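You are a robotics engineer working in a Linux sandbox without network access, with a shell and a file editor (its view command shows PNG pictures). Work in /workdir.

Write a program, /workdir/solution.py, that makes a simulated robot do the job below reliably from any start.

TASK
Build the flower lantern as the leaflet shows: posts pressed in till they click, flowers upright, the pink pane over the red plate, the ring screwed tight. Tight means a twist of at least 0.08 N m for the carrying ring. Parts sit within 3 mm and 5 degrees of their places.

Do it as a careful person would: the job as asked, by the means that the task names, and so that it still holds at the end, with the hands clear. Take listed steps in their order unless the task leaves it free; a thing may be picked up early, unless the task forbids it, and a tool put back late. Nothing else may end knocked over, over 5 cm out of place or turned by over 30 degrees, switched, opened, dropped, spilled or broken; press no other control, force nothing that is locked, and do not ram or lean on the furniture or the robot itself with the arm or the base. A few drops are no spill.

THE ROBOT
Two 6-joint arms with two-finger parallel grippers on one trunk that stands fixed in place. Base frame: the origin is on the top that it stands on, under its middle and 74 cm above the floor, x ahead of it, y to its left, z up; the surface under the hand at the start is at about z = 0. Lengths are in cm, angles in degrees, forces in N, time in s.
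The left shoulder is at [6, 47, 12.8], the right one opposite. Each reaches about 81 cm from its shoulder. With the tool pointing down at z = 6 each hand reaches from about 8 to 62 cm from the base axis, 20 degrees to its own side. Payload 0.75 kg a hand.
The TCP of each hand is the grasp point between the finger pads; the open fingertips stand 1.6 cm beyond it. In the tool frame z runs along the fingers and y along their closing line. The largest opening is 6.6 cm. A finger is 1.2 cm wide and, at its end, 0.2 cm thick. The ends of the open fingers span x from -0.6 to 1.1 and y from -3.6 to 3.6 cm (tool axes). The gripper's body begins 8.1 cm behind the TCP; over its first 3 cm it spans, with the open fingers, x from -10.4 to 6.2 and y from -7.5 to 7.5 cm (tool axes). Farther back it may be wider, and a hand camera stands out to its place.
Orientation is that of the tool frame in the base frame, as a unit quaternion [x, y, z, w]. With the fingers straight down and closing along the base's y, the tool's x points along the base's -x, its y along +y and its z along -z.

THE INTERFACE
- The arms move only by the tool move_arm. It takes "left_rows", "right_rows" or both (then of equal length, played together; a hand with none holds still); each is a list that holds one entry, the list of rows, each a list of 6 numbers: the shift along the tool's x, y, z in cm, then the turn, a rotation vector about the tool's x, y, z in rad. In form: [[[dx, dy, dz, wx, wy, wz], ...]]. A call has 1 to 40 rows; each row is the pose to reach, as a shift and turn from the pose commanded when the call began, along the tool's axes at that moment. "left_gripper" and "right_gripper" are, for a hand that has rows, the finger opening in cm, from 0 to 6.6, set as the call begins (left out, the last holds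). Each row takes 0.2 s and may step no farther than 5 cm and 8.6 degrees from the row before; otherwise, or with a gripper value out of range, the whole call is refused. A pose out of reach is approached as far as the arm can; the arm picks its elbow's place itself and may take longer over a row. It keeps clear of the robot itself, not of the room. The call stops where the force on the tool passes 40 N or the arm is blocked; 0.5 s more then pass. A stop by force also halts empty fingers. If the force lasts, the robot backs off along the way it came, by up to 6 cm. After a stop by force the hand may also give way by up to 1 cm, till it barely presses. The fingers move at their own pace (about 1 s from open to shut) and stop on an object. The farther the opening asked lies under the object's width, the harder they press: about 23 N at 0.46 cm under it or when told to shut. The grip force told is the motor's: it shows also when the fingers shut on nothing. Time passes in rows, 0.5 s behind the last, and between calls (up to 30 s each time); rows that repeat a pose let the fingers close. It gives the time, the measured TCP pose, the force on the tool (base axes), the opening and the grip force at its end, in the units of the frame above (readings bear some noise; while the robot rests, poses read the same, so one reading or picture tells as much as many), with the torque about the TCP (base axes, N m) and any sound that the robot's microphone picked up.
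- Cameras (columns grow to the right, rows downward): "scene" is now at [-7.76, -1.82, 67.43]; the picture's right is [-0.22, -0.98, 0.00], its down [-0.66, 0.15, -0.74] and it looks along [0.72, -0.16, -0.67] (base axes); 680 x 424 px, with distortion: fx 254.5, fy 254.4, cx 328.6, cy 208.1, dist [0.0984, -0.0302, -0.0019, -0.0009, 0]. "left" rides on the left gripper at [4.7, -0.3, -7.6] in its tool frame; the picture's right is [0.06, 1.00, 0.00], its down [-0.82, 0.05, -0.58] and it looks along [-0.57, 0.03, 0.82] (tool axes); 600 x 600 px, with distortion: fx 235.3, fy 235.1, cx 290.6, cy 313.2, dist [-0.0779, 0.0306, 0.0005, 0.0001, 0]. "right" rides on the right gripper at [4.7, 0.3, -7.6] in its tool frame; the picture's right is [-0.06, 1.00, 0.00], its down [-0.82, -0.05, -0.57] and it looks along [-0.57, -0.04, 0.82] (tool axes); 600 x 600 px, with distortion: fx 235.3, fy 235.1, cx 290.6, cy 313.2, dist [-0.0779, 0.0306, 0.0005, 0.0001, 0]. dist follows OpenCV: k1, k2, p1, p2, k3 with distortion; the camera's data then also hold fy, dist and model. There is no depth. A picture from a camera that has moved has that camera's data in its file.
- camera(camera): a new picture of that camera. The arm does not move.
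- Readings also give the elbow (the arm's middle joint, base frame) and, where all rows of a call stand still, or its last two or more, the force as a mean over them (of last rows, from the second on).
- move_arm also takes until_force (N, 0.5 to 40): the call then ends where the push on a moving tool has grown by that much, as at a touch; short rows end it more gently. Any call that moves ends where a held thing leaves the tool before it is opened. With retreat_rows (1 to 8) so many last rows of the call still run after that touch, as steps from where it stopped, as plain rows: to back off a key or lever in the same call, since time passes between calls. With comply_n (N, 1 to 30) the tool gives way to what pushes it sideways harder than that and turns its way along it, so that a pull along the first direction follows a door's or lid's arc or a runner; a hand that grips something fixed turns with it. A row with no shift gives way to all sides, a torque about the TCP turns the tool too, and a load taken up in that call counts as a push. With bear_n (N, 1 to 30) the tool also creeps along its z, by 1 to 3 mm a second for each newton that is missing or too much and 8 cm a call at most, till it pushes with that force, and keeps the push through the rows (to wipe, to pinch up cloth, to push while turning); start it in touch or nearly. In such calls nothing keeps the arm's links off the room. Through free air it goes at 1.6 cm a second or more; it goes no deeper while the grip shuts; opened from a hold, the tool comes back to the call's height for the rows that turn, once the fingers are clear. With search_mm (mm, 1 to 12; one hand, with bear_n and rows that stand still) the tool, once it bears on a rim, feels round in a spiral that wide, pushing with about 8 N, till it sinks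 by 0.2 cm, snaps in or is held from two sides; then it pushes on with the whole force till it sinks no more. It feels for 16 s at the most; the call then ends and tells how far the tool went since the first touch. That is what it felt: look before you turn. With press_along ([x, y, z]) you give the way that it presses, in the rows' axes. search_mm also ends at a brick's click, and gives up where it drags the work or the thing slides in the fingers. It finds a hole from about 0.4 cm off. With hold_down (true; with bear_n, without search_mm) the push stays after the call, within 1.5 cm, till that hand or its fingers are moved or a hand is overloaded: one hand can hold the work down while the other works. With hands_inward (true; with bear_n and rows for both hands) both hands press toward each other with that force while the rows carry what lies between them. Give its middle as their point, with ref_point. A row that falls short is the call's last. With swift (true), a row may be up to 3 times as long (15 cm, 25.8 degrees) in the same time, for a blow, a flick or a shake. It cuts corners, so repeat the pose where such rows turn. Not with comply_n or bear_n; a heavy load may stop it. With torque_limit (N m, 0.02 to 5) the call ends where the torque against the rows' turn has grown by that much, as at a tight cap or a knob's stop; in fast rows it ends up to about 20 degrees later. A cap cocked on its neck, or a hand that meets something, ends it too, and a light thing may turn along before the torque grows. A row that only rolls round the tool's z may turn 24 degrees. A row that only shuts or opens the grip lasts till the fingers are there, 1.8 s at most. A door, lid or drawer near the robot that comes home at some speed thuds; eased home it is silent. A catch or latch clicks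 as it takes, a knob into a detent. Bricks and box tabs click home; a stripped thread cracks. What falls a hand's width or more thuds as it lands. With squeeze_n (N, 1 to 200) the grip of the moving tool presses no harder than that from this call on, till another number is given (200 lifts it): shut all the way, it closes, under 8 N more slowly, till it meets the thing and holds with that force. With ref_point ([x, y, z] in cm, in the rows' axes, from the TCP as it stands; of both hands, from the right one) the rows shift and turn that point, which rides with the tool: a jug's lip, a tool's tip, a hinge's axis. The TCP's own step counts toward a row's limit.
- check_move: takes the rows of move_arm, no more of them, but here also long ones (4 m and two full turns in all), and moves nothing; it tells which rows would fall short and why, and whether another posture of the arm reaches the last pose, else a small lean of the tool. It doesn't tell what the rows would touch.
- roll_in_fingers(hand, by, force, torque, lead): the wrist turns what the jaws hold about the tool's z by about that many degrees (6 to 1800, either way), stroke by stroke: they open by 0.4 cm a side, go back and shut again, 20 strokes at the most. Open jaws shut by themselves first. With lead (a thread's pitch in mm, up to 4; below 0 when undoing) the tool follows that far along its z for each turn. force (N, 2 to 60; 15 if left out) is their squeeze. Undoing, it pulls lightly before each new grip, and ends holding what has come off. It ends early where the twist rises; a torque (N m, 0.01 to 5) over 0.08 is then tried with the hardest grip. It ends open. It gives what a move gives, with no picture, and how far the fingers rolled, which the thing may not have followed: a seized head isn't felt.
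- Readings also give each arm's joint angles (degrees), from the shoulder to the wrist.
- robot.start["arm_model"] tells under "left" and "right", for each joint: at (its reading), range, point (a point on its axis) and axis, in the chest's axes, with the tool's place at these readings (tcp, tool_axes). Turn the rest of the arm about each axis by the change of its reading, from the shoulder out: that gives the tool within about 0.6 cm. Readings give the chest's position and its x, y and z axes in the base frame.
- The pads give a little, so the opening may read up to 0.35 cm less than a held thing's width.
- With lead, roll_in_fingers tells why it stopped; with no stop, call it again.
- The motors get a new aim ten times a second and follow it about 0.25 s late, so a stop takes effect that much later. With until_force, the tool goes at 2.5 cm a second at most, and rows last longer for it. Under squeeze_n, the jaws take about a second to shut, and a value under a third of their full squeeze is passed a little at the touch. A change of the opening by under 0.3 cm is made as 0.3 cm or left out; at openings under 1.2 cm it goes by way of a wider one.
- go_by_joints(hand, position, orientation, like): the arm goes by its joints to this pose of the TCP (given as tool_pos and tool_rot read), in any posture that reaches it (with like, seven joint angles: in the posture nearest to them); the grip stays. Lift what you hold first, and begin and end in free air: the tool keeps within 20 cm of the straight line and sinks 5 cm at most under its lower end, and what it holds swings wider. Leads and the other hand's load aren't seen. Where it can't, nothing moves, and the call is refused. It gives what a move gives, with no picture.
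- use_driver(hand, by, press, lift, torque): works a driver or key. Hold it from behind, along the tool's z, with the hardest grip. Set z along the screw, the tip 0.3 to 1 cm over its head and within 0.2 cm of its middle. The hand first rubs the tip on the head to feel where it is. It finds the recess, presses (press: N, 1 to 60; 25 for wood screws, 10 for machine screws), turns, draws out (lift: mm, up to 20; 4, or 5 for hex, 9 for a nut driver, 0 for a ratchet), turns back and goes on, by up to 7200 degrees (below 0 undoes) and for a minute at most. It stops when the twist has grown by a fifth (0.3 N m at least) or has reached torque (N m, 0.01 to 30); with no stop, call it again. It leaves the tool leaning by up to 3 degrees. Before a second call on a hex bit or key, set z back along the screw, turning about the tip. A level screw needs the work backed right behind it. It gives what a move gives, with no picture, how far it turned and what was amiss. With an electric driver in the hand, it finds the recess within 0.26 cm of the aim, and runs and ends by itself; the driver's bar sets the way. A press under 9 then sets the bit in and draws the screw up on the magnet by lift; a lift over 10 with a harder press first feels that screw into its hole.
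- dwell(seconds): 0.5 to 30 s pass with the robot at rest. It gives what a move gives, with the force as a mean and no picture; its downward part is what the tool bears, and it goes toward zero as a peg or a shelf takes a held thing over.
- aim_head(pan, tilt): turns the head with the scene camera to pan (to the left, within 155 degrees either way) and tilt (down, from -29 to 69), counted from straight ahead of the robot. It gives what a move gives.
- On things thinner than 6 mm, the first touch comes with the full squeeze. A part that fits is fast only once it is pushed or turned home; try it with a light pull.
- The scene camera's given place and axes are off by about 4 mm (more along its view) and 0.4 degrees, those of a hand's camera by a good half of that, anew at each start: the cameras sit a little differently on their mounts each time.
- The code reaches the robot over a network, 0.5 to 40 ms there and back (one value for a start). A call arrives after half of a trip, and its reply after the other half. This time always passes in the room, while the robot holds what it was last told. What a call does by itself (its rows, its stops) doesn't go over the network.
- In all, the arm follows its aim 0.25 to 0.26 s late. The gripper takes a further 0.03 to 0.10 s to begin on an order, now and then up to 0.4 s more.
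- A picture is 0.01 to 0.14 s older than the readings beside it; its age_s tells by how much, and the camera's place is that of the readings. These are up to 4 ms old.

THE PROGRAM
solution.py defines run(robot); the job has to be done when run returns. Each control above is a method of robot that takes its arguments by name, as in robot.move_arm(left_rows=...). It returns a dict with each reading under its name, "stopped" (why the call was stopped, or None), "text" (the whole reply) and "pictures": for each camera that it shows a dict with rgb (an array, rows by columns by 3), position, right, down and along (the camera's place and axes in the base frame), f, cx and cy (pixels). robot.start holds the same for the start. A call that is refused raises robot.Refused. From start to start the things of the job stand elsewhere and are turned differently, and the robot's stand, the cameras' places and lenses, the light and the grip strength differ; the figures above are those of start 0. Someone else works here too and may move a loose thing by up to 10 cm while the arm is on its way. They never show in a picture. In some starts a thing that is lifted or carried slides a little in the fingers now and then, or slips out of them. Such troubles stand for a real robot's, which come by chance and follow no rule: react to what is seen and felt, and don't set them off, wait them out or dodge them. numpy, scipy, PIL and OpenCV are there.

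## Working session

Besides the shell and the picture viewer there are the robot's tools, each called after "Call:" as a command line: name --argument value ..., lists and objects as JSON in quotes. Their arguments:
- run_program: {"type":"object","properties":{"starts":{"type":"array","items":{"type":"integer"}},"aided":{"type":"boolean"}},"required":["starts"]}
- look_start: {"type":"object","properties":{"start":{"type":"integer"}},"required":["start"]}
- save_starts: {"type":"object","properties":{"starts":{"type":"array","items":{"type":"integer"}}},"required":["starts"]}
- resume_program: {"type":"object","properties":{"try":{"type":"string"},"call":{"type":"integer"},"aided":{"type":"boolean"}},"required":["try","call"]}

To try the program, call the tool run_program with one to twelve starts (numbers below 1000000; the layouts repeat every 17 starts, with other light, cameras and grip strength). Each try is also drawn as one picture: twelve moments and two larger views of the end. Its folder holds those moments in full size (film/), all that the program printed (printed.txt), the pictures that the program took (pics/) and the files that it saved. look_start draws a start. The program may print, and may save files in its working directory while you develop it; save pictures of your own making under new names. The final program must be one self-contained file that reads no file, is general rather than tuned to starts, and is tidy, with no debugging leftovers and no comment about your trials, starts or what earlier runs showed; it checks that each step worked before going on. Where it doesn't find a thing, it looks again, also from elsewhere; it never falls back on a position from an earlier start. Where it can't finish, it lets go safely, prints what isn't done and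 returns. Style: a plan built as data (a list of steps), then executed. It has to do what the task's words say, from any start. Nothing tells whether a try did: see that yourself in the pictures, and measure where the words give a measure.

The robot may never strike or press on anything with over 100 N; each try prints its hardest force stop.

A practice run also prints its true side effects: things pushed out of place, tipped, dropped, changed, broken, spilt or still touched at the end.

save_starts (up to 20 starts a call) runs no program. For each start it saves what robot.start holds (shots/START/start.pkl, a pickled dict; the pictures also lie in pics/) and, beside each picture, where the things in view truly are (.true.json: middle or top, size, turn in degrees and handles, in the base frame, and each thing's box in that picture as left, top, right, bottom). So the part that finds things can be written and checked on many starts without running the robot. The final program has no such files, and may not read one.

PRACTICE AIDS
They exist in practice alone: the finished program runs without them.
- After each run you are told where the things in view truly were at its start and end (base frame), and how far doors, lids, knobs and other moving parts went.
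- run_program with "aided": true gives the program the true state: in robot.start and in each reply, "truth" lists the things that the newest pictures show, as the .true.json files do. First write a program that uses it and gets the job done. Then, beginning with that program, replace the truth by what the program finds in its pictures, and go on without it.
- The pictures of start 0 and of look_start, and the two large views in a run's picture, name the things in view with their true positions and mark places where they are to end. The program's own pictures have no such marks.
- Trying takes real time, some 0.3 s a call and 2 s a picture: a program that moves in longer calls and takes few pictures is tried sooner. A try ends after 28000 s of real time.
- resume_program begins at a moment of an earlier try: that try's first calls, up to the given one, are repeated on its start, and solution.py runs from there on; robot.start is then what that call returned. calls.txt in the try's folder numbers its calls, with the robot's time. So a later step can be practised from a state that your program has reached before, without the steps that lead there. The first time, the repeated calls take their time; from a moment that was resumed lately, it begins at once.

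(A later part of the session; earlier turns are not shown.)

```bash
cd /workdir; cat src/f_bench.py src/e_arm.py
```

```text
# ------------------------------------------------------------------------------------- bench

LEAFLET = Body(Shape('white', [np.r_[outline(12.5, 27, 0, 18, -4.5), outline(6, 27, 27, 11.5, -4.5)]]), pose())
PARTS = [ROOF, *PANES.values(), POST, POST, POST, POST, LIGHT, RING]
ARM_DOUBT = np.array([1, 1, 1, 3, 3, 3, .7, .7, .7, .3, .3, .3, .25, .25, .25])
NEAR = np.array([.5, .5, .4, 2., 2., 3.])       # the doubt in a pose just found
STEADY = np.array([.3, .3, .2, .4, .4, 1.5])    # the same for the base
ASKEW = np.array([.7, .7, .4, .8, .8, 2.])      # the same for a view by the hand that is not at work on it
STATIONS = (0, 20, 0), (-35, 35, 50), (-30, 50, -40), (0, 50, 0), (30, 50, 40), (35, 35, -50)
PARKED = (42, 40, 25), -35, 0       # place, heading and tilt of the left hand; the right mirrors it
OUTLOOKS = ([((50, 22, 22), -25, 0), ((34, 14, 25), 10, 0), PARKED],
            [((56, 34, 20), -65, 15), ((50, 4, 24), -35, 30), ((31, 30, 22), -10, 0), PARKED])


class Bench:
    """The robot, and what it knows of the things on the table."""

    def __init__(self, robot):
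        self.robot = robot
        self.arms = self.left, self.right = Arm(robot, 'left'), Arm(robot, 'right')
        self.tints = {name: View(picture).table_tint() for name, picture in robot.start['pictures'].items()}
        self.head = camera_pose(robot.start['pictures']['scene'])
        self.base = None
        self.plate = None       # the turn about the base's z that brings its -y side to the red plate
        self.parts, self.holders = [], []
        self.clicks = {}        # for each socket, whether its post has clicked
        self.witness = None     # the arm whose camera watches the other at work on the lantern
        self.floor = 15.        # the height that travelling hands keep above

    @property
    def things(self):
        return self.parts + self.holders + ([self.base] if self.base else [])

    @property
    def framework(self):
        """What the next part has to be fitted to."""
        return self.fitted(ROOF) or [self.base] + self.fitted(POST)

    def others(self, *bodies):
        return [thing for thing in self.things if thing not in bodies]

    def fitted(self, shape=None):
        return [part for part in self.parts if shape in (None, part.shape) and part.carrier is self.base]

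    def accept(self, part):
        """Counts a part as fitted if it is found down in the seat where it was left; tells whether it is."""
        error = offset(part.T, self.base.T @ part.seat)
        print('  accept', error)  #dbg
        if norm(error[:2]) < .8 and -.8 < error[2] < .45 and norm(error[3:5]) < 6:
            part.ride(self.base)
            part.local = part.seat
        return part.carrier is self.base

    def other(self, arm):
        return self.right if arm is self.left else self.left

    def part(self, shape):
        """A part of this shape that is still to be fitted: one in a hand, or else the leftmost."""
        parts = [part for part in self.parts if part.shape is shape and part.carrier is not self.base]
        require(parts, 'the part is not in sight')
        return max(parts, key=lambda part: (part.carrier is not None, part.middle[1]))

    def clearance(self, arm, q, gap=None, spare=()):
        """How near the arm and its load come to anything but the spare bodies, up to 3 cm."""
        own = arm.bodies(q, gap or arm.gap)
        palm, other = own[0], self.other(arm)
        if arm.load and arm.load not in spare:
            own.append(Body(arm.load.shape, palm.T @ arm.load.local))
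        scene = self.others(arm.load, *spare) + [LEAFLET]
        if other not in spare:
            scene += other.bodies(other.q, other.gap)
        return min(palm.bottom - BOARD, *(a.gap(b) for a in own for b in scene))

    def travel(self, arm, T):
        """Takes a hand to a pose by its joints, over whatever is in the way.

        Where the way begins or ends cramped, it should get roomier with the distance from there.
        """
        def room(q):
            tip = arm.frames(q)[2]
            bottom = Body(arm.load.shape, tip @ arm.load.local).bottom if arm.load else tip[2, 3] - 2
            return tip[:3, 3], min(self.clearance(arm, q), bottom - self.floor)

        def is_roomy(q, growth):
            place, gap = room(q)
            return gap + .3 > min(2., *(least + growth * norm(place - end) for end, least in ends))

        start, goal = arm.q, arm.solve(T)
        if abs(start - goal).max() < 1.5:
            return
        ends = room(start), room(goal)
        for growth, lift in itertools.product((.25, .1, 0), (0, 5, 10, 15, 22, 30, 40)):
            stops = start, start - lift * SHOULDER, goal - lift * SHOULDER, goal
            path = [q for a, b in zip(stops, stops[1:]) if abs(a - b).max() > .01
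                    for q in between(a, b, [3, 3, 4, 6, 6, 7])]
            if all(is_roomy(q, growth) for q in path):
                if growth < .25: print('  travel growth', growth, lift, ends)  #dbg
                return arm.follow(path)
        raise Trouble(f'the {arm.side} arm has no free way')

    def mirrored(self, arm, place, heading, tilt):
        out = 1 if arm is self.left else -1
        return tool(np.multiply(place, [1, out, 1]), heading * out, tilt)

    def park(self, arm):
        self.witness = None
        self.travel(arm, self.mirrored(arm, *PARKED))

    def is_free(self, arm, T, spare=()):
        return arm.strain(T) < .8 and self.clearance(arm, arm.solve(T), spare=spare) > 2.5

    def look(self, arm=None):
        """A view from this arm's camera, or from the head."""
        name = arm.side if arm else 'scene'
        readings = self.robot.dwell(seconds=.6)
        view = View(self.robot.camera(camera=name)['pictures'][name])
        for each in self.arms:
            each.note(readings)
            view.hands += each.bodies(each.q, each.gap)[slice(1, 3) if each is arm else slice(None)]
        view.T, view.tint = arm.camera(arm.q) if arm else self.head, self.tints[name]
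        return view

    def outlook(self, eyes, target, arms, spare=()):
        """An arm and a pose from which it sees target, with its camera at one of the first eyes, or None."""
        options = []
        for arm, (rank, eye), turn, tilt, roll in itertools.product(
                arms, enumerate(eyes), (-60, -30, 0, 30, 60), (0, 15, 30, 45, 60), range(-120, 121, 30)):
            T = tool(eye, bearing(eye - SHOULDERS[arm.side]) + turn, tilt, roll) @ pose(-arm.mount[:3, 3])
            sight = apply(inverse(T @ arm.mount), target)
            aside = norm((sight[:2] / sight[2] - [0, -.6]) / [.8, .3])
            if sight[2] > 0 and aside < 1:
                options.append((aside + arm.strain(T) + abs(roll) / 200 + rank / 5, arm, T))
        for _, arm, T in sorted(options, key=lambda option: option[0]):
            if self.is_free(arm, T, spare):
                return arm, T

    def call_witness(self, arm):
        """Has the other hand watch the lantern from where it sees most of what this hand cannot."""
        middle = np.r_[arm.T[:2, 3], 15]
        eyes = [middle + apply(spin(turn), (out, 0, up))
                for turn in range(90, 151, 15) for out, up in ((24, 14), (24, 20))]
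        eyes.sort(key=lambda eye: -abs(unit(eye - middle) @ arm.T[:3, 1]))
        outlook = self.outlook(eyes, middle, [self.other(arm)])
        require(outlook, 'there is no place to watch from')
        self.witness, T = outlook
        self.travel(self.witness, T)

    def refit(self, views, body, doubt):
        """Corrects a body's pose from views, and tells how well they bear it out; zero if they don't."""
        def rated(T, doubt, reaches):
            body.T = T
            support = fit(views, marks, others, {body: doubt}, reaches)
            return support - .04 * norm(body.middle - middle), body.T

        def hunted(T):
            body.T = T
            return [rated(nudged(T, twist), doubt, (3, 2, 2))
                    for twist in Hunt(views, marks, others, body).twists(doubt, 3)]

        def best():
            return max(results, key=lambda result: result[0])

        marks = self.framework if body is self.base else [body]
        others, start, middle = self.others(*marks), body.T, body.middle
        results = [rated(start, doubt, (7, 5, 3, 2, 2))]
        if best()[0] < .78:
            results += hunted(start)
        for slip in (-7, 7, -14, 14, -21, 21, -28, 28):
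            if body.carrier in self.arms and best()[0] < body.shape.fair + .13:
                results += hunted(body.carrier.T @ spin(slip, Y) @ inverse(body.carrier.T) @ start)
        if body.shape is POST:
            T = best()[1]
            results += [rated(T @ pose(shift * Z), doubt / 3, (2, 2, 2)) for shift in (-.5, -.3, -.15, .15, .3, .5)]
        support, body.T = best() if best()[0] > body.shape.fair else (0., start)
        print('  refit', body.shape.colour, [v.number for v in views], np.array([r[0] for r in results[:4]]), '%.2f' % support, offset(body.T, start))  #dbg
        return support

    def align(self, view):
        """Corrects a view's pose by where it shows the lantern; tells how well it does show it."""
        known = self.base.T
        support = self.refit([view], self.base, ASKEW)
        view.T, self.base.T = known @ inverse(self.base.T) @ view.T, known
        return support

    def spot_base(self):
        """The base as the head sees it, and that view."""
        view = self.look()
        base = seek([view], BASE, [])
        require(base, 'the base is not in sight')
        fit([view], [base], [], {base: LOOSE * [1, 1, .01, .01, .01, 1]}, (4, 3, 2, 2))
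        return base, view

    def take_station(self, arm, target, turn, tilt, roll):
        """Points a hand at target from above, turned from the arm's own bearing by turn."""
        heading = bearing(target - SHOULDERS[arm.side]) + turn
        for angle in sorted(range(0, 65, 5), key=lambda angle: abs(angle - tilt)):
            T = tool(target, heading, angle, roll) @ pose(-21 / np.cos(np.radians(angle)) * Z)
            if self.is_free(arm, T, self.arms):
                return self.travel(arm, T)

    def calibrate(self):
        """Finds the errors of both arms and of the head from pictures of the base."""
        for arm in self.arms:
            self.park(arm)
        base, _ = self.spot_base()
        first, sights = base.T, []
        for arm in self.arms:
            for station in STATIONS:
                self.take_station(arm, apply(base.T, BASE_TOP * Z), *station)
                view, seen = self.look(arm), Body(BASE, base.T)
                if self.refit([view], seen, LOOSE):
                    edges = Outline(view, seen, [])
                    edges.search(2)
                    edges.weight *= edges.seen & (abs(edges.errors()[1]) < 1.2)
                    sights.append((arm, arm.q, edges))
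                    misfit = self.adjust(sights, base, first)
            self.park(arm)
            require(sum(sight[0] is arm for sight in sights) > 3, 'the base is not seen by the hand')
        again, view = self.spot_base()
        print('calibrated', len(sights), misfit, again.T[:3, 3] - first[:3, 3], self.left.error, self.right.error)  #dbg
        require(norm(again.T[:3, 3] - first[:3, 3]) < .4 and misfit < 1, 'the base has been moved')
        fit([view], [base], [], {view: np.full(6, .5)})
        self.head, self.base = view.T, base

    def adjust(self, sights, base, first):
        """Fits the arms' errors and the base's place to all sights; gives the misfit in pixels."""
        def residuals(x):
            self.left.error, self.right.error = x[:30].reshape(2, 15) * ARM_DOUBT
            base.T = nudged(first, np.r_[x[30:32], 0, 0, 0, 2 * x[32]])
            errors = []
            for arm, q, edges in sights:
                edges.view.T, edges.body = arm.camera(q), base
                errors.append(edges.errors()[1] * np.sqrt(edges.weight))
            return np.concatenate(errors + [x])

        errors = residuals(least_squares(residuals, np.zeros(33), max_nfev=8).x)
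        return np.sqrt(np.mean(errors[:-33] ** 2))

    def survey(self):
        """Finds the base and every part that is neither fitted nor held."""
        for arm in self.arms:
            self.park(arm)
        views, self.floor = [self.look()], 15.
        for outlooks in OUTLOOKS:
            for arm in self.arms:
                for T in (self.mirrored(arm, *outlook) for outlook in outlooks):
                    if not arm.load and self.is_free(arm, T, self.arms):
                        self.travel(arm, T)
                        views.append(self.look(arm))
            missing = self.take_stock(views)
            if not missing:
                break
        self.floor = 3.
        self.holders = [Body(HOLDERS[part.shape], upright(part.T)) for part in self.parts
                        if part.shape in HOLDERS and not part.carrier and self.base.gap(part) > 1]

    def take_stock(self, views):
        """Finds all loose things anew in views, first where they were; gives the shapes that they don't show."""
        guesses = [part for part in self.parts if not part.carrier]
        self.parts = [part for part in self.parts if part.carrier]
        found, trust = study(views, self.base, self.parts)
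        found = found if trust > 0 else seek(views, BASE, [])
        require(found, 'the base is not in sight')
        self.base.T = nearest(found.T, self.base.T)
        for guess in guesses:
            found, trust = study(views, guess, self.things)
            tell(self, found, 'again %.2f' % trust)  #dbg
            if trust > 0 and all(found.gap(part) > -.3 for part in self.parts if not part.carrier):
                guess.T = found.T
                self.parts.append(guess)
                if guess.seat is not None:
                    self.accept(guess)
        wanted, missing = list(PARTS), []
        for part in self.parts:
            wanted.remove(part.shape)
        for shape in wanted:
            found = seek(views, shape, self.things)
            tell(self, found, 'survey') if found else print('missing', shape.colour)  #dbg
            if found:
                self.parts.append(found)
            else:
                missing.append(shape)
        return missing
# -------------------------------------------------------------------------------------- arms

SHOULDERS = {'left': np.array([6., 47., 12.8]), 'right': np.array([6., -47., 12.8])}
UPPER_ARM, FOREARM, HAND = np.array([6., 0., 30.]), 30., 20.
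LOWEST, HIGHEST = np.array([-150, -95, 28, -160, 12, -165]), np.array([150, 66, 165, 160, 119, 165])
SAG = np.array([0, -1., -.45, 0, 0, 0])         # command less joint angle, without friction
PLAY = np.array([.12, .8, .3, .15, .1, .15])    # what friction adds to that while a joint moves
GIVE = np.array([0, .125, .143])                # degrees per N, for each cm that a degree lowers the hand
WAIST, SHOULDER, ELBOW, _, _, WRIST = np.eye(6)
OPEN = 6.6


class Trouble(Exception):
    """A step did not go as it should."""


def require(condition, otherwise):
    if not condition:
        raise Trouble(otherwise)


def links(side, q):
    """The poses of the upper arm, the forearm and the tool at these joint angles."""
    upper = pose(SHOULDERS[side], rot(q[0] * Z) @ rot(q[1] * Y))
    fore = upper @ pose(UPPER_ARM, rot(q[2] * Y))
    wrist = fore @ pose(FOREARM * Z, rot(q[3] * Z) @ rot(q[4] * Y) @ rot(q[5] * Z))
    return upper, fore, wrist @ pose(HAND * Z)


def joints(side, T):
    """The joint angles for a tool pose, elbow up; the arm is stretched if it falls short."""
    wrist = T[:3, 3] - HAND * T[:3, 2] - SHOULDERS[side]
    upper, crook = norm(UPPER_ARM), np.arctan2(UPPER_ARM[0], UPPER_ARM[2])
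    bend = np.arccos(np.clip((wrist @ wrist - upper ** 2 - FOREARM ** 2) / (2 * upper * FOREARM), -1, 1))
    rise = (np.arctan2(norm(wrist[:2]), wrist[2])
            - np.arctan2(FOREARM * np.sin(bend), upper + FOREARM * np.cos(bend)))
    M = (rot(bearing(wrist) * Z) @ rot(np.degrees(rise + bend) * Y)).T @ T[:3, :3]
    return np.r_[bearing(wrist), np.degrees([
        rise - crook, bend + crook, np.arctan2(M[1, 2], M[0, 2]),
        np.arccos(np.clip(M[2, 2], -1, 1)), np.arctan2(M[2, 1], -M[2, 0])])]


def read_pose(reply, side):
    return pose(reply[side + '_tool_pos'], Rotation.from_quat(reply[side + '_tool_rot']).as_matrix())


def between(a, b, step):
    """Even steps from a, which is left out, to b."""
    count = max(1, int(np.ceil(np.max(abs(b - a) / step))))
    return [a + (b - a) * (k + 1) / count for k in range(count)]


class Arm:
    """Knows where its hand truly is, and moves it in spite of the soft joints.

    q holds the joint angles as read and command those last ordered.  error is what the
    calibration finds: an offset for each joint, a shift of the arm, and a twist of the camera
    on its mount.  load is the body in the fingers.
    """

    def __init__(self, robot, side):
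        self.robot, self.side = robot, side
        self.mount = inverse(read_pose(robot.start, side)) @ camera_pose(robot.start['pictures'][side])
        self.error = np.zeros(15)
        self.load, self.grip, self.clicked = None, None, False
        self.note(robot.start)
        self.command = self.q + SAG

    def note(self, reply):
        self.reply = reply
        self.clicked |= any(sound in str(reply.get('heard')) for sound in ('snap', 'click'))
        self.gap = reply[self.side + '_finger_gap']
        self.q = joints(self.side, read_pose(reply, self.side))

    def frames(self, q):
        return [pose(self.error[6:9]) @ T for T in links(self.side, q + self.error[:6])]

    @property
    def T(self):
        return self.frames(self.q)[2]

    @property
    def wind(self):
        """How far the command is wound up against each joint."""
        return self.command - SAG - self.q

    def camera(self, q):
        return self.frames(q)[2] @ self.mount @ pose(self.error[9:12], rot(self.error[12:]))

    def solve(self, T):
        return joints(self.side, pose(-self.error[6:9]) @ T) - self.error[:6]

    def strain(self, T):
        """Zero for a pose well within reach, 1 at its limit, and infinite beyond."""
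        q = self.solve(T)
        room = np.min(np.minimum(q - LOWEST, HIGHEST - q) / [20, 10, 30, 30, 15, 30])
        return max(0., 1 - room) if room > 0 else np.inf

    def bodies(self, q, gap):
        upper, fore, hand = self.frames(q)
        return hand_bodies(hand, gap) + [Body(LIMB, upper), Body(LIMB, fore)]

    def hold(self, body):
        if self.load and self.load.carrier is self:
            self.load.ride(None)
        self.load = body
        if body:
            body.ride(self)

    def bringing(self, T):
        """The tool's pose that puts the load at T."""
        return T @ inverse(self.load.local)

    def send(self, commands, **options):
        """Runs through joint commands, in rows that are short enough."""
        path = [self.command]
        for command in commands:
            step = offset(links(self.side, command)[2], links(self.side, path[-1])[2])
            count = int(max(norm(step[:3]) / 4, norm(step[3:]) / 7)) + 1
            path += list(np.linspace(path[-1], command, count + 1)[1:])
        for first in range(1, len(path), 40):
            part = path[first:first + 40]
            origin = inverse(links(self.side, self.command)[2])
            steps = [origin @ links(self.side, command)[2] for command in part]
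            rows = [np.r_[T[:3, 3], np.radians(rotvec(T))].tolist() for T in steps]
            self.note(self.robot.move_arm(**{self.side + '_rows': [rows]}, **options))
            self.command = self.q.copy() if self.reply['stopped'] else part[-1]
            if self.load and self.gap < .1:
                self.hold(None)
                raise Trouble('the part has slipped from the fingers')
            if self.reply['stopped']:
                return require('torque_limit' in options, f'the {self.side} arm was stopped: {self.reply["stopped"]}')

    def follow(self, path, free=True, **options):
        """Runs through joint angles, leading each joint by its friction."""
        last = self.q
        lead = self.wind.clip(-PLAY, PLAY)
        commands, run = [], np.zeros(6)
        for q in path:
            lead = np.where(abs(q - last) > .02, PLAY * np.sign(q - last), lead)
            run = np.where(run * (q - last) < 0, 0, run) + q - last
            commands.append(q + SAG + lead)
            last = q
        self.send(commands, **options)
        if free:
            self.command = self.q + SAG + np.where(abs(run) > 1.5, lead, self.wind.clip(-PLAY, PLAY))

    def slide(self, *poses, step=1.5, **options):
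        """Moves the hand along straight lines."""
        self.follow([self.solve(nudged(a, twist)) for a, b in zip((self.T, *poses), poses)
                     for twist in between(np.zeros(6), offset(b, a), np.repeat([step, 3 * step], 3))], **options)

    def settle(self, T, within=.15):
        """Slides to a pose in free air, and makes up for what the hand falls short."""
        for _ in range(4):
            self.slide(T)
            if norm(self.T[:3, 3] - T[:3, 3]) < within:
                break

    def fingers(self, opening, squeeze=200):
        if opening:
            self.hold(None)
        self.send([self.command], **{self.side + '_gripper': opening, 'squeeze_n': squeeze})

    def roll(self, angle, step=7, **options):
        """Turns the hand about its own axis; gives the torque that then resists a clockwise turn."""
        goal = self.command + angle * WRIST
        self.send(between(self.command, goal, step) + [goal] * 2, **options)
        return -read_pose(self.reply, self.side)[:3, 2] @ self.reply[self.side + '_wrist_torque']

    def gains(self, point):
        """Where a point of the load or the empty hand is, and how a degree of waist, shoulder and elbow moves it."""
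        local = apply(self.load.local, point) if self.load else point
        place = apply(self.T, local)
        return place, np.transpose([apply(self.frames(self.q + axis)[2], local) - place
                                    for axis in (WAIST, SHOULDER, ELBOW)])

    def urged(self, turns):
        """The command that takes up the friction of waist, shoulder and elbow and adds these turns."""
        turns = np.r_[turns, 0, 0, 0]
        way = np.sign(turns)
        return self.command + way * np.maximum(PLAY - way * self.wind, 0) + turns

    def aim(self, point, target, within):
        """Works waist and elbow till the shoulder alone would swing a point of the load onto target.

        The wrist's joints, which move in jerks, are left alone.
        """
        last = np.zeros(3)
        for _ in range(6):
            place, gains = self.gains(point)
            turns = np.linalg.solve(gains, target - place)
            print('    aim', turns * norm(gains.T), self.wind[:3])  #dbg
            turns *= (abs(turns) * norm(gains.T) > within) * [.7, 0, .7]
            if not turns.any():
                return
            onward = turns * last > 0
            self.send([self.urged(turns * ~onward) + np.r_[turns * onward, 0, 0, 0]])
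            last = np.where(turns, turns, last)

    def dip(self, point, height):
        """Swings a point of the load down toward a height by the shoulder; gives the height it reaches."""
        place, gains = self.gains(point)
        slack = self.wind * (WAIST + ELBOW)
        goal = self.urged([0, (height - place[2]) / gains[2, 1], 0]) - slack
        self.send([self.command - slack] + between(self.command - slack, goal, .25))
        return self.gains(point)[0][2]

    def press(self, force):
        """Pushes down harder and harder, up to a force or till something clicks, without straying."""
        start, steps = self.q, int(np.ceil(force / 4))
        drops = [self.T[2, 3] - self.frames(start + axis)[2][2, 3] for axis in (WAIST, SHOULDER, ELBOW)]
        turns = force / steps * GIVE * drops
        self.send([self.urged(turns)])
        for _ in range(steps - 1):
            print('    press', self.q - start, self.reply[self.side + '_contact_force'], self.wind)  #dbg
            if self.clicked:
                break
            self.send([self.command + .7 * (start - self.q) + np.r_[turns, 0, 0, 0]])

    def relax(self):
        self.send([self.q + SAG])
```

```bash
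cd /workdir; cat src/h_steps.py src/i_plan.py
```

```text
# ------------------------------------------------------------------------------------- steps

WORKPLACE = np.array([39.3, -11.5, 0])      # the right hand can work all round the lantern here
MEETING = np.array([38., 0., 10.])          # where the left hand passes a pane to the right
ROOF_SEAT = POST_TOP - .75
BOSS_TOP, STUD_TOP = ROOF_SEAT + 5.95, ROOF_SEAT + 6.7
TIGHT = .08     # N m


def at_workplace(bench):
    error = offset(nearest(bench.base.T, pose()), pose(WORKPLACE))
    return -3.5 < error[0] < 1.8 and abs(error[1]) < 3.5 and norm(error[3:5]) < 3 and abs(error[5]) < 8


def bring_base(bench):
    """Slides the base to where the right hand can work on it, with its sides along x and y."""
    base = bench.base

    def room(T):
        gaps = [Body(BASE, T).gap(other) - (2 if other.shape is LIGHT else 0) for other in bench.others(base)]
        return min(.8, *gaps)

    shifts = sorted(grid((-2, -2), (.1, 2.1), 1).reshape(-1, 3), key=norm)
    place = max((pose(WORKPLACE + shift) for shift in shifts), key=room)
    arms = [arm for arm in bench.arms if arm.load in (None, base)]
    arm, goal = take(bench, base, arms, BASE_GRIPS, [place @ spin(turn) for turn in QUARTERS], 1)
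    half = nudged(base.T, offset(raised(goal, .4), base.T) / 2)
    half = max((pose(shift) @ half for shift in (ORIGIN, 2 * Y, -2 * Y, 2 * X, -2 * X)), key=room)
    arm.slide(arm.bringing(half), arm.bringing(raised(goal, .4)), step=1)
    arm.settle(arm.bringing(goal))
    release(arm)
    examine(bench, arm, base)
    base.T = nearest(base.T, place)
    require(at_workplace(bench), 'the base has not followed')


def fetch(bench, shape, arms, ways, seat, turns, height):
    """Brings a part to height above its seat on the base; gives the arm, and the seat as it is turned."""
    base = bench.base
    arm, goal = take(bench, bench.part(shape), arms, ways, [base.T @ seat @ spin(turn) for turn in turns], height)
    seat = inverse(base.T) @ goal
    bench.park(bench.other(arm))
    bench.travel(arm, arm.bringing(raised(base.T @ seat, height)))
    return arm, seat


def has_reached(bench, arm, stage, point):
    """Looks whether the load is turned as at a pose on the base, with a point of it in place or lower."""
    check(bench, arm, arm.load)
    error = offset(arm.load.T @ pose(point), bench.base.T @ stage @ pose(point))
    print('  is_at', error)  #dbg
    return norm(error[:2]) < .42 and error[2] < .45 and norm(error[3:5]) < 5


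def enter(bench, arm, mouth, point, within):
    """Feeds a point of the load into its opening; mouth is the load's pose on the base as it gets there."""
    target = apply(bench.base.T @ mouth, point)
    arm.aim(point, target, within)
    print('  aimed', arm.gains(point)[0] - target, offset(arm.load.T, bench.base.T @ mouth)[3:])  #dbg
    for push in (.5, .8):
        height = arm.dip(point, target[2] - push)
        print('  dip', arm.gains(point)[0] - target, arm.reply[arm.side + '_contact_force'], arm.wind)  #dbg
        if height < target[2] - .3:
            return True
    return False


def lodge(bench, arm, stages, point, within):
    """Looks, aims and tries till the load has gone through these poses on the base.

    At the first of them, a point of the load is at the mouth of its opening.
    """
    part, base, mouth = arm.load, bench.base, stages[0]
    check(bench, arm, part)
    for _ in range(8):
        arm.settle(arm.bringing(raised(base.T @ mouth, .7)))
        if has_reached(bench, arm, raised(mouth, .7), point) and enter(bench, arm, mouth, point, within):
            if has_reached(bench, arm, raised(mouth, -.65), point):
                arm.slide(*(arm.bringing(base.T @ stage) for stage in stages[1:]), step=.3, free=False)
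                print('  in', offset(part.T, base.T @ stages[-1]), arm.reply[arm.side + '_contact_force'], arm.wind)  #dbg
                if has_reached(bench, arm, stages[-1], point):
                    return
            arm.slide(raised(arm.T, apply(base.T @ mouth, point)[2] - part.bottom + 1), step=.5)
            check(bench, arm, part)
    raise Trouble('the part does not enter its place')


def leave(bench, arm, seat):
    """Lets go of the load, and makes sure by a picture that it sits in its place."""
    part = arm.load
    release(arm)
    part.T, part.seat = bench.base.T @ seat, seat
    check(bench, arm, part)
    require(bench.accept(part), 'the part does not sit in its place')


def fit_light(bench):
    """Sets the light into the well; if it stands cramped, it is first put down in the open."""
    if not at_workplace(bench):
        bring_base(bench)
    light, seat = bench.part(LIGHT), pose(WELL_FLOOR * Z)
    goals = [bench.base.T @ seat @ spin(turn) for turn in ALL_ROUND]
    if not light.carrier and not choose(bench, light, bench.arms, LIGHT_GRIPS, goals, 4.5, 3.5):
        goals = [pose(spot) @ spin(turn) for spot in free_spots(bench, light) for turn in ALL_ROUND[::3]]
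        set_down(bench, *take(bench, light, bench.arms, CRAMPED_LIGHT_GRIPS, goals, 4))
    arm, seat = fetch(bench, LIGHT, bench.arms, LIGHT_GRIPS, seat, ALL_ROUND, 4.5)
    lodge(bench, arm, [raised(seat, BASE_TOP - WELL_FLOOR), raised(seat, .25)], ORIGIN, .1)
    leave(bench, arm, seat)


def fit_post(bench, x, y):
    """Sets a post into a socket and presses it in."""
    socket = pose((x * SOCKET, y * SOCKET, SOCKET_FLOOR))
    arm, seat = fetch(bench, POST, [bench.right], POST_GRIPS, socket, QUARTERS, 4)
    arm.clicked = False
    lodge(bench, arm, [raised(seat, BASE_TOP - SOCKET_FLOOR), raised(seat, .1)], ORIGIN, .08)
    arm.press(16)
    arm.relax()
    print('  clicked', arm.clicked)  #dbg
    bench.clicks[x, y] = arm.clicked
    leave(bench, arm, seat)


def press_posts(bench):
    """Presses with shut fingers on each post that has not clicked yet."""
    arm = bench.right
    for (x, y), force in itertools.product(bench.clicks, (24, 30)):
        if not bench.clicks[x, y]:
            top = apply(bench.base.T, (x * SOCKET, y * SOCKET, POST_TOP))
            tip = tool(top, bearing(top - SHOULDERS[arm.side]), 8) @ pose(-1.6 * Z)
            bench.travel(arm, raised(tip, 4))
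            arm.fingers(0)
            arm.clicked = False
            arm.settle(raised(tip, .6))
            arm.slide(tip, free=False)
            arm.press(force)
            arm.relax()
            bench.clicks[x, y] = arm.clicked
            print('  clicked', arm.clicked)  #dbg
            arm.slide(raised(tip, 4))
    if not all(bench.clicks.values()):
        print('A post stands in its socket and is pressed hard, but no click was heard.')


def find_plate(bench):
    """Looks at the sides of the base in turn for the red plate; one side may be out of sight."""
    unseen = []
    for turn in (0, 270, 180, 90):
        side = bench.base.T @ spin(turn)
        eyes = [apply(side, (x, -7 - out, height)) for x in (0, -7, 7) for out, height in ((14, 24), (9, 26))]
        outlook = bench.outlook(eyes, apply(side, (0, -7, 1.2)), bench.arms, bench.arms)
        if not outlook:
            unseen.append(turn)
            continue
        arm, T = outlook
        bench.park(bench.other(arm))
        bench.travel(arm, T)
        view = bench.look(arm)
        require(bench.align(view), 'the lantern is not where it was')
        samples = apply(side, [(x, -6.9, z) for x in (-1.2, -.6, 0, .6, 1.2) for z in (.8, 1.2, 1.6)])
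        print('  plate', view.number, turn, view.at(view.share('red'), view.project(samples)).mean())  #dbg
        if view.at(view.share('red'), view.project(samples)).mean() > .4:
            bench.plate = turn
            return
    require(len(unseen) == 1, 'the red plate is not in sight')
    bench.plate = unseen[0]


def offer(bench, part, ways, goals):
    """Has the left hand hold a part out to the right hand, unless that has it already."""
    if part.carrier is not bench.right:
        arm, goal = take(bench, part, [bench.left], ways, goals, 0)
        bench.park(bench.right)
        bench.travel(arm, arm.bringing(goal))


def fit_pane(bench, colour, turn):
    """Slides a pane down between two posts, at a turn from the red plate, one corner first."""
    pane, base = bench.part(PANES[colour]), bench.base
    offer(bench, pane, PANE_SIDE_GRIPS, [pose(MEETING) @ spin(90 + half) for half in HALVES])
    slot = spin(bench.plate + turn) @ pose((0, -SOCKET, BASE_TOP))
    arm, seat = fetch(bench, pane.shape, [bench.right], PANE_TOP_GRIPS, slot, HALVES, 14)
    bench.call_witness(arm)
    checkpoint(bench, 'above_' + colour)  #dbg
    near = np.sign(apply(inverse(pane.T), arm.camera(arm.q)[:3, 3])[0])
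    corner = near * 4.2 * X

    def cocked(angle, inward, depth):
        """The pane with its near corner lowest, inward of the groove's floor and depth below its mouth."""
        place = corner - near * (inward - .05) * X + (POST_TOP - BASE_TOP - depth) * Z
        return seat @ pose(place) @ spin(near * angle, Y) @ pose(-corner)

    stages = (4.5, .22, 0), (4.5, -.15, .5), (4, -.15, 1.1), (0, .05, 2.5)
    lodge(bench, arm, [cocked(*stage) for stage in stages], corner, .08)
    arm.slide(arm.bringing(raised(base.T @ seat, .2)), step=.8, free=False)
    print('  down', offset(pane.T, base.T @ seat), arm.reply['right_contact_force'], arm.wind)  #dbg
    leave(bench, arm, seat)


def fit_roof(bench):
    arm, seat = fetch(bench, ROOF, [bench.right], ROOF_GRIPS, pose(ROOF_SEAT * Z), QUARTERS, 4)
    bench.call_witness(arm)
    checkpoint(bench, 'above_roof')  #dbg
    lodge(bench, arm, [raised(seat, POST_TOP - ROOF_SEAT), seat], ORIGIN, .1)
    leave(bench, arm, seat)


def fit_ring(bench):
    """Sets the ring on its stud and turns it there till the thread has caught; if it stands, it is first laid down."""
    ring, base, nut = bench.part(RING), bench.base, ORIGIN
    if not ring.carrier and lean(ring.T) < 45:
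        place = np.r_[ring.middle[:2], ring.bottom]
        goals = [pose(place) @ T for tilt in (90, -90) for T in resting(RING, [0], tilt, ALL_ROUND)]
        set_down(bench, *take(bench, ring, [bench.left], STANDING_RING_GRIPS, goals, 4))
        examine(bench, bench.left, ring)
    held_out = raised(pose(MEETING), 9) @ spin(-30) @ spin(35, X)
    offer(bench, ring, NUT_GRIPS, [held_out @ spin(10 + half) for half in HALVES])
    arm, _ = fetch(bench, RING, [bench.right], HOOP_GRIPS, pose(STUD_TOP * Z), ALL_ROUND, 1.2)
    arm.roll(-90 - arm.q[5])
    bench.call_witness(arm)
    checkpoint(bench, 'above_ring')  #dbg

    def caught():
        check(bench, arm, ring)
        place = (inverse(base.T) @ ring.T)[:3, 3] - STUD_TOP * Z
        print('  nut', place)  #dbg
        return place[2] < -.13 and norm(place[:2]) < .3

    caught()
    for _ in range(10):
        hand = tool(apply(base.T, (STUD_TOP + .6) * Z), arm.q[0] + 90)
        arm.settle(hand @ pose(-ring.local[:3, 3]))
        caught()
        stud = apply(base.T, STUD_TOP * Z)
        for depth in (-.2, .35):
            arm.aim(nut, stud, .06)
            arm.dip(nut, stud[2] - depth)
        print('  dip', arm.gains(nut)[0] - stud, arm.reply['right_contact_force'], arm.wind)  #dbg
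        arm.roll(180, torque_limit=.1)
        print('  turned', arm.gains(nut)[0] - stud, arm.reply['right_contact_force'], arm.wind)  #dbg
        if caught():
            break
        arm.dip(nut, stud[2] + .3)
        if caught():
            arm.dip(nut, stud[2] - .3)
            break
        arm.dip(nut, stud[2] + .6)
        arm.roll(-90 - arm.q[5])
    else:
        raise Trouble('the thread does not catch')
    arm.relax()
    arm.fingers(5)
    ring.ride(base)
    ring.local = pose((BOSS_TOP + .3) * Z, rot(bearing(ring.local[:3, 0]) * Z))


def grip_ring(bench, arm, ring):
    """Takes the ring on its stud by the hoop, with the wrist turned back, and bears down on it lightly."""
    heading = arm.q[0] + 70
    hand = tool(apply(ring.T, HOOP_GRIP * Z), heading + wrap(bearing(ring.T[:3, 0]) - heading, 180))
    arm.fingers(5)
    if norm(offset(hand, arm.T)[:3]) > 1.5:
        bench.travel(arm, raised(hand, 4))
    arm.roll(arm.solve(hand)[5] - arm.q[5])
    require(bench.refit([bench.look(arm)], bench.base, STEADY), 'the lantern is not where it was')
    hand[:3, 3] = apply(ring.T, HOOP_GRIP * Z)
    if norm(offset(hand, arm.T) / [.3, .3, .3, 1.5, 1.5, 5]) > 1:
        arm.settle(hand)
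    arm.aim(ORIGIN, hand[:3, 3], .1)
    arm.fingers(0, 16)
    print('  regrip', offset(arm.T, hand), arm.gap)  #dbg
    require(.1 < arm.gap < .8, 'the fingers have missed the ring')
    arm.dip(ORIGIN, arm.T[2, 3] - .3)


def draw_tight(arm, friction):
    """Turns the ring on by small steps; tells whether it then bears the twist that makes it tight."""
    arm.dip(ORIGIN, arm.T[2, 3] - .5)
    twists = [0]
    while len(twists) < 12 and min(twists[-2:]) < 2 * TIGHT:
        twists.append(arm.roll(1.5) - friction)
        print('    twist %.2f wind %.2f q %.1f' % (twists[-1], arm.wind[5], arm.q[5]), arm.T[2, 3])  #dbg
    return np.mean(twists[-2:]) > 1.4 * TIGHT


def tighten_ring(bench):
    """Turns the ring by half turns, with a new grip for each, till it is tight."""
    arm, (ring,) = bench.right, bench.fitted(RING)
    bench.park(bench.left)
    frictions, tight = [.03], False
    for _ in range(20):
        grip_ring(bench, arm, ring)
        start = arm.q[5]
        frictions.append(arm.roll(180, 5, torque_limit=.07))
        print('  turned %.0f twist %.2f' % (arm.q[5] - start, frictions[-1]), arm.wind, arm.T[:3, 3])  #dbg
        if arm.reply['stopped'] or frictions[-1] > 1.5 * TIGHT:
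            tight = draw_tight(arm, max(0, np.median(frictions[:-1])))
        ring.local = ring.local @ spin(start - arm.q[5])
        arm.relax()
        arm.fingers(5)
        if tight:
            break
    arm.slide(raised(arm.T, 4))
    require(tight, 'the ring does not get tight')
    bench.call_witness(arm)
    check(bench, arm, ring)
    print('  ring height', ring.local[:3, 3] - BOSS_TOP * Z)  #dbg
    require(ring.local[2, 3] < BOSS_TOP + .3, 'the ring is tight but not down on the roof')
# -------------------------------------------------------------------------------------- plan

PLAN = [
    ('calibrate the arms', Bench.calibrate),
    ('find the parts', Bench.survey),
    ('bring the base to the workplace', bring_base),
    ('set the light into the well', fit_light),
    ('press in the far left post', fit_post, 1, 1),
    ('press in the far right post', fit_post, 1, -1),
    ('press in the near left post', fit_post, -1, 1),
    ('press in the near right post', fit_post, -1, -1),
    ('see that all posts have clicked', press_posts),
    ('find the red plate', find_plate),
    ('slide in the blue pane', fit_pane, 'blue', 180),
    ('slide in the yellow pane', fit_pane, 'yellow', -90),
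    ('slide in the green pane', fit_pane, 'green', 90),
    ('slide in the pink pane', fit_pane, 'pink', 0),
    ('put on the roof', fit_roof),
    ('set the ring on its stud', fit_ring),
    ('screw the ring tight', tighten_ring),
]
ATTEMPTS = 4


def get_clear(bench):
    """Raises each hand, an empty one first, till it and its load are clear of other things."""
    for arm in sorted(bench.arms, key=lambda arm: arm.load is not None):
        if not arm.load and arm.gap < 1.5:
            arm.fingers(2)
        for _ in range(5):
            if bench.clearance(arm, arm.q) < 1.5 and arm.strain(raised(arm.T, 3)) < np.inf:
                arm.slide(raised(arm.T, 3), step=1)


def carry_out(bench, title, action, *arguments):
    """Does one step, and after any trouble looks at everything anew and tries again."""
    fitted = len(bench.fitted())
    for attempt in range(ATTEMPTS):
        try:
            if attempt and bench.base:
                get_clear(bench)
                bench.survey()
            if len(bench.fitted()) <= fitted:
                action(bench, *arguments)
            checkpoint(bench, NAMES[[s[0] for s in PLAN].index(title)] if title not in NAMES else title)  #dbg
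            return True
        except (Trouble, bench.robot.Refused) as trouble:
            print(f'Trouble in trying to {title}: {trouble}')
            print(traceback.format_exc()); checkpoint(bench, 'trouble%d' % bench.robot.n)  #dbg
    return False


def withdraw(bench):
    """Puts down whatever is still held, and takes the hands away."""
    for arm in bench.arms:
        try:
            get_clear(bench)
            if arm.load:
                shift = free_spots(bench, arm.load)[0] - np.r_[arm.load.middle[:2], arm.load.bottom]
                set_down(bench, arm, pose(shift) @ arm.load.T)
            bench.park(arm)
        except (Trouble, bench.robot.Refused) as trouble:
            print(f'Trouble in withdrawing the {arm.side} hand: {trouble}')


def run(robot):
    bench = Bench(robot)
    undone = list(itertools.dropwhile(lambda step: carry_out(bench, *step), PLAN))
    withdraw(bench)
    print('Not done: ' + '; '.join(step[0] for step in undone) if undone else 'The lantern is built.')
```

```bash
cd /workdir; cat dev/lg.sh dev/sh.py dev/hooks.py; bash dev/lg.sh 033_start28 317 350 200
```

```text
#!/bin/bash
# lg.sh run from to
sed -n "/^== $2 /,/^== $3 /p" /workdir/runs/$1/log.txt | grep -vE "^    aim|^    press|^  File|^    [a-z^~]|^Traceback|^$|^<run|^ +\^|^ +~" | cut -c1-${4:-190}
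exec(open('/workdir/dev/lib.py').read())
# sh.py run shot... : the shots with what the program believed
run = sys.argv[1]; ims = []
for i in sys.argv[2:]:
    if '_' in i: run = i; continue
    v = load(run, int(i)); th = [t for t in v.s['things'] if t.shape.colour != 'table']
    im = overlay(v, th, sc=1) if os.environ.get('O', '1') == '1' else v.rgb[..., ::-1].copy()
    cv2.putText(im, f"{run} {i} {v.s['cam']} call {v.s['call']}", (10, 20), 0, .6, (255, 255, 0), 2); ims.append(im)
    if os.environ.get('T'): print(i, [(t['name'][:14], t['centre'], t['yaw'], t['tilt']) for t in v.s['truth'] if os.environ['T'] in t['name']])
sheet(ims, min(len(ims), int(os.environ.get('C', 3))), cell=(640, 640))

# ---- dev hooks
import pickle, time, sys, traceback, os
np.set_printoptions(precision=2, suppress=True, linewidth=200)
if __name__ == '<run_path>':
    _log = open('log.txt', 'w', buffering=1); _print = print
    def print(*a, **k): _print(*a, file=_log, **k)
class Proxy:
    def __init__(s, robot): s.__dict__.update(r=robot, n=0, shots=0, clock=0, start=robot.start, Refused=robot.Refused, last=robot.start, truth=robot.start.get('truth', []))
    def __getattr__(s, k):
        f = getattr(s.r, k)
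        def call(**kw):
            r = f(**kw); s.n += 1; s.last = r; s.clock = r.get('clock', s.clock)
            if k == 'camera': s.truth = r.get('truth', [])
            if r.get('stopped'): print('   [%d] STOP' % s.n, r['stopped'])
            extra = {a: b for a, b in r.items() if 'sound' in a or 'heard' in a}
            if extra: print('   [%d]' % s.n, extra)
            return r
        return call
def _names():
    d = {id(v): ('g', k) for k, v in globals().items() if isinstance(v, (type, Shape, Body)) and not k.startswith('_') and (not isinstance(v, type) or v.__module__ == Shape.__module__)}
    d.update({id(v): ('p', k) for k, v in PANES.items()}); return d
def dump(obj, name):
    names = _names()
    class P(pickle.Pickler):
        def persistent_id(s, o): return ('r', 0) if isinstance(o, Proxy) else names.get(id(o))
    with open(name, 'wb') as f: P(f).dump(obj)
def undump(name, robot=None):
    class U(pickle.Unpickler):
        def persistent_load(s, p): return robot if p[0] == 'r' else PANES[p[1]] if p[0] == 'p' else globals()[p[1]]
    return U(open(name, 'rb')).load()
_look = Bench.look
def _saving_look(self, arm=None):
    v = _look(self, arm); r = self.robot; name = arm.side if arm else 'scene'
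    v.number = r.shots
    dump(dict(pic=r.last['pictures'][name], cam=name, T=v.T, tint=v.tint, hands=v.hands, truth=r.truth, call=r.n, things=self.things,
              arms={a.side: dict(q=a.q, error=a.error, gap=a.gap, mount=a.mount, T=a.T, load=a.load) for a in self.arms}), 'shot%03d.pkl' % r.shots)
    r.shots += 1
    return v
Bench.look = _saving_look
def true_of(truth, body):
    key = {BASE: 'base', POST: 'corner post', ROOF: 'roof', RING: 'ring', LIGHT: 'votive'}.get(body.shape, body.shape.colour + ' flower')
    c = [t for t in truth if key in t['name']]
    return min(c, key=lambda t: norm(np.array(t['centre']) - body.middle)) if c else None
def tell(bench, body, tag=''):
    t = true_of(bench.robot.truth, body)
    s = '%s %s %s yaw %.1f lean %.1f' % (tag, body.shape.colour, body.T[:3, 3], bearing(body.T[:3, 0]), lean(body.T))
    if t: s += ' | true c %s yaw %s tilt %s foot %s dxy %s' % (t['centre'], t['yaw'], t['tilt'], t['foot_top_z'], (body.middle - t['centre'])[:2])
    print(s)
def checkpoint(bench, tag):
    dump((bench, bench.robot.n, bench.robot.shots), 'state_%s.pkl' % tag)
    print('== %s call %d clock %.0f real %.0f cpu %.0f' % (tag, bench.robot.n, bench.robot.clock, time.time() - _t0, time.process_time()))
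_t0 = time.time()
def resume(robot, run, tag):
    p = Proxy(robot); bench, p.n, p.shots = undump('/workdir/runs/%s/state_%s.pkl' % (run, tag), p); return bench
def rel(bench, part):
    t, tb = true_of(bench.robot.truth, part), true_of(bench.robot.truth, bench.base)
    d = part.middle - bench.base.middle
    print('  rel', part.shape.colour, d, 'lean %.1f' % lean(part.T), *(('err', d - np.subtract(t['centre'], tb['centre']), 'tilt', t['tilt'], 'foot', t['foot_top_z'], 'base', tb['centre'], tb['yaw']) if t and tb else ()))
def auto(robot, *cands):
    "resume the candidate (run, tag) that fits robot.start"
    st = robot.start; best = None
    for run, tag in cands:
        b, n, shots = undump('/workdir/runs/%s/state_%s.pkl' % (run, tag))
        d = 99
        if 'right_tool_pos' in st: d = sum(abs(joints(a.side, read_pose(st, a.side)) - a.q).sum() for a in b.arms)
        elif os.path.exists('/workdir/runs/%s/shot%03d.pkl' % (run, shots - 1)):
            s = undump('/workdir/runs/%s/shot%03d.pkl' % (run, shots - 1))
            if s['cam'] in st['pictures']: d = norm(np.subtract(s['pic']['position'], st['pictures'][s['cam']]['position']))
        if best is None or d < best[0]: best = d, run, tag
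    print('resuming', best); return resume(robot, *best[1:])
```

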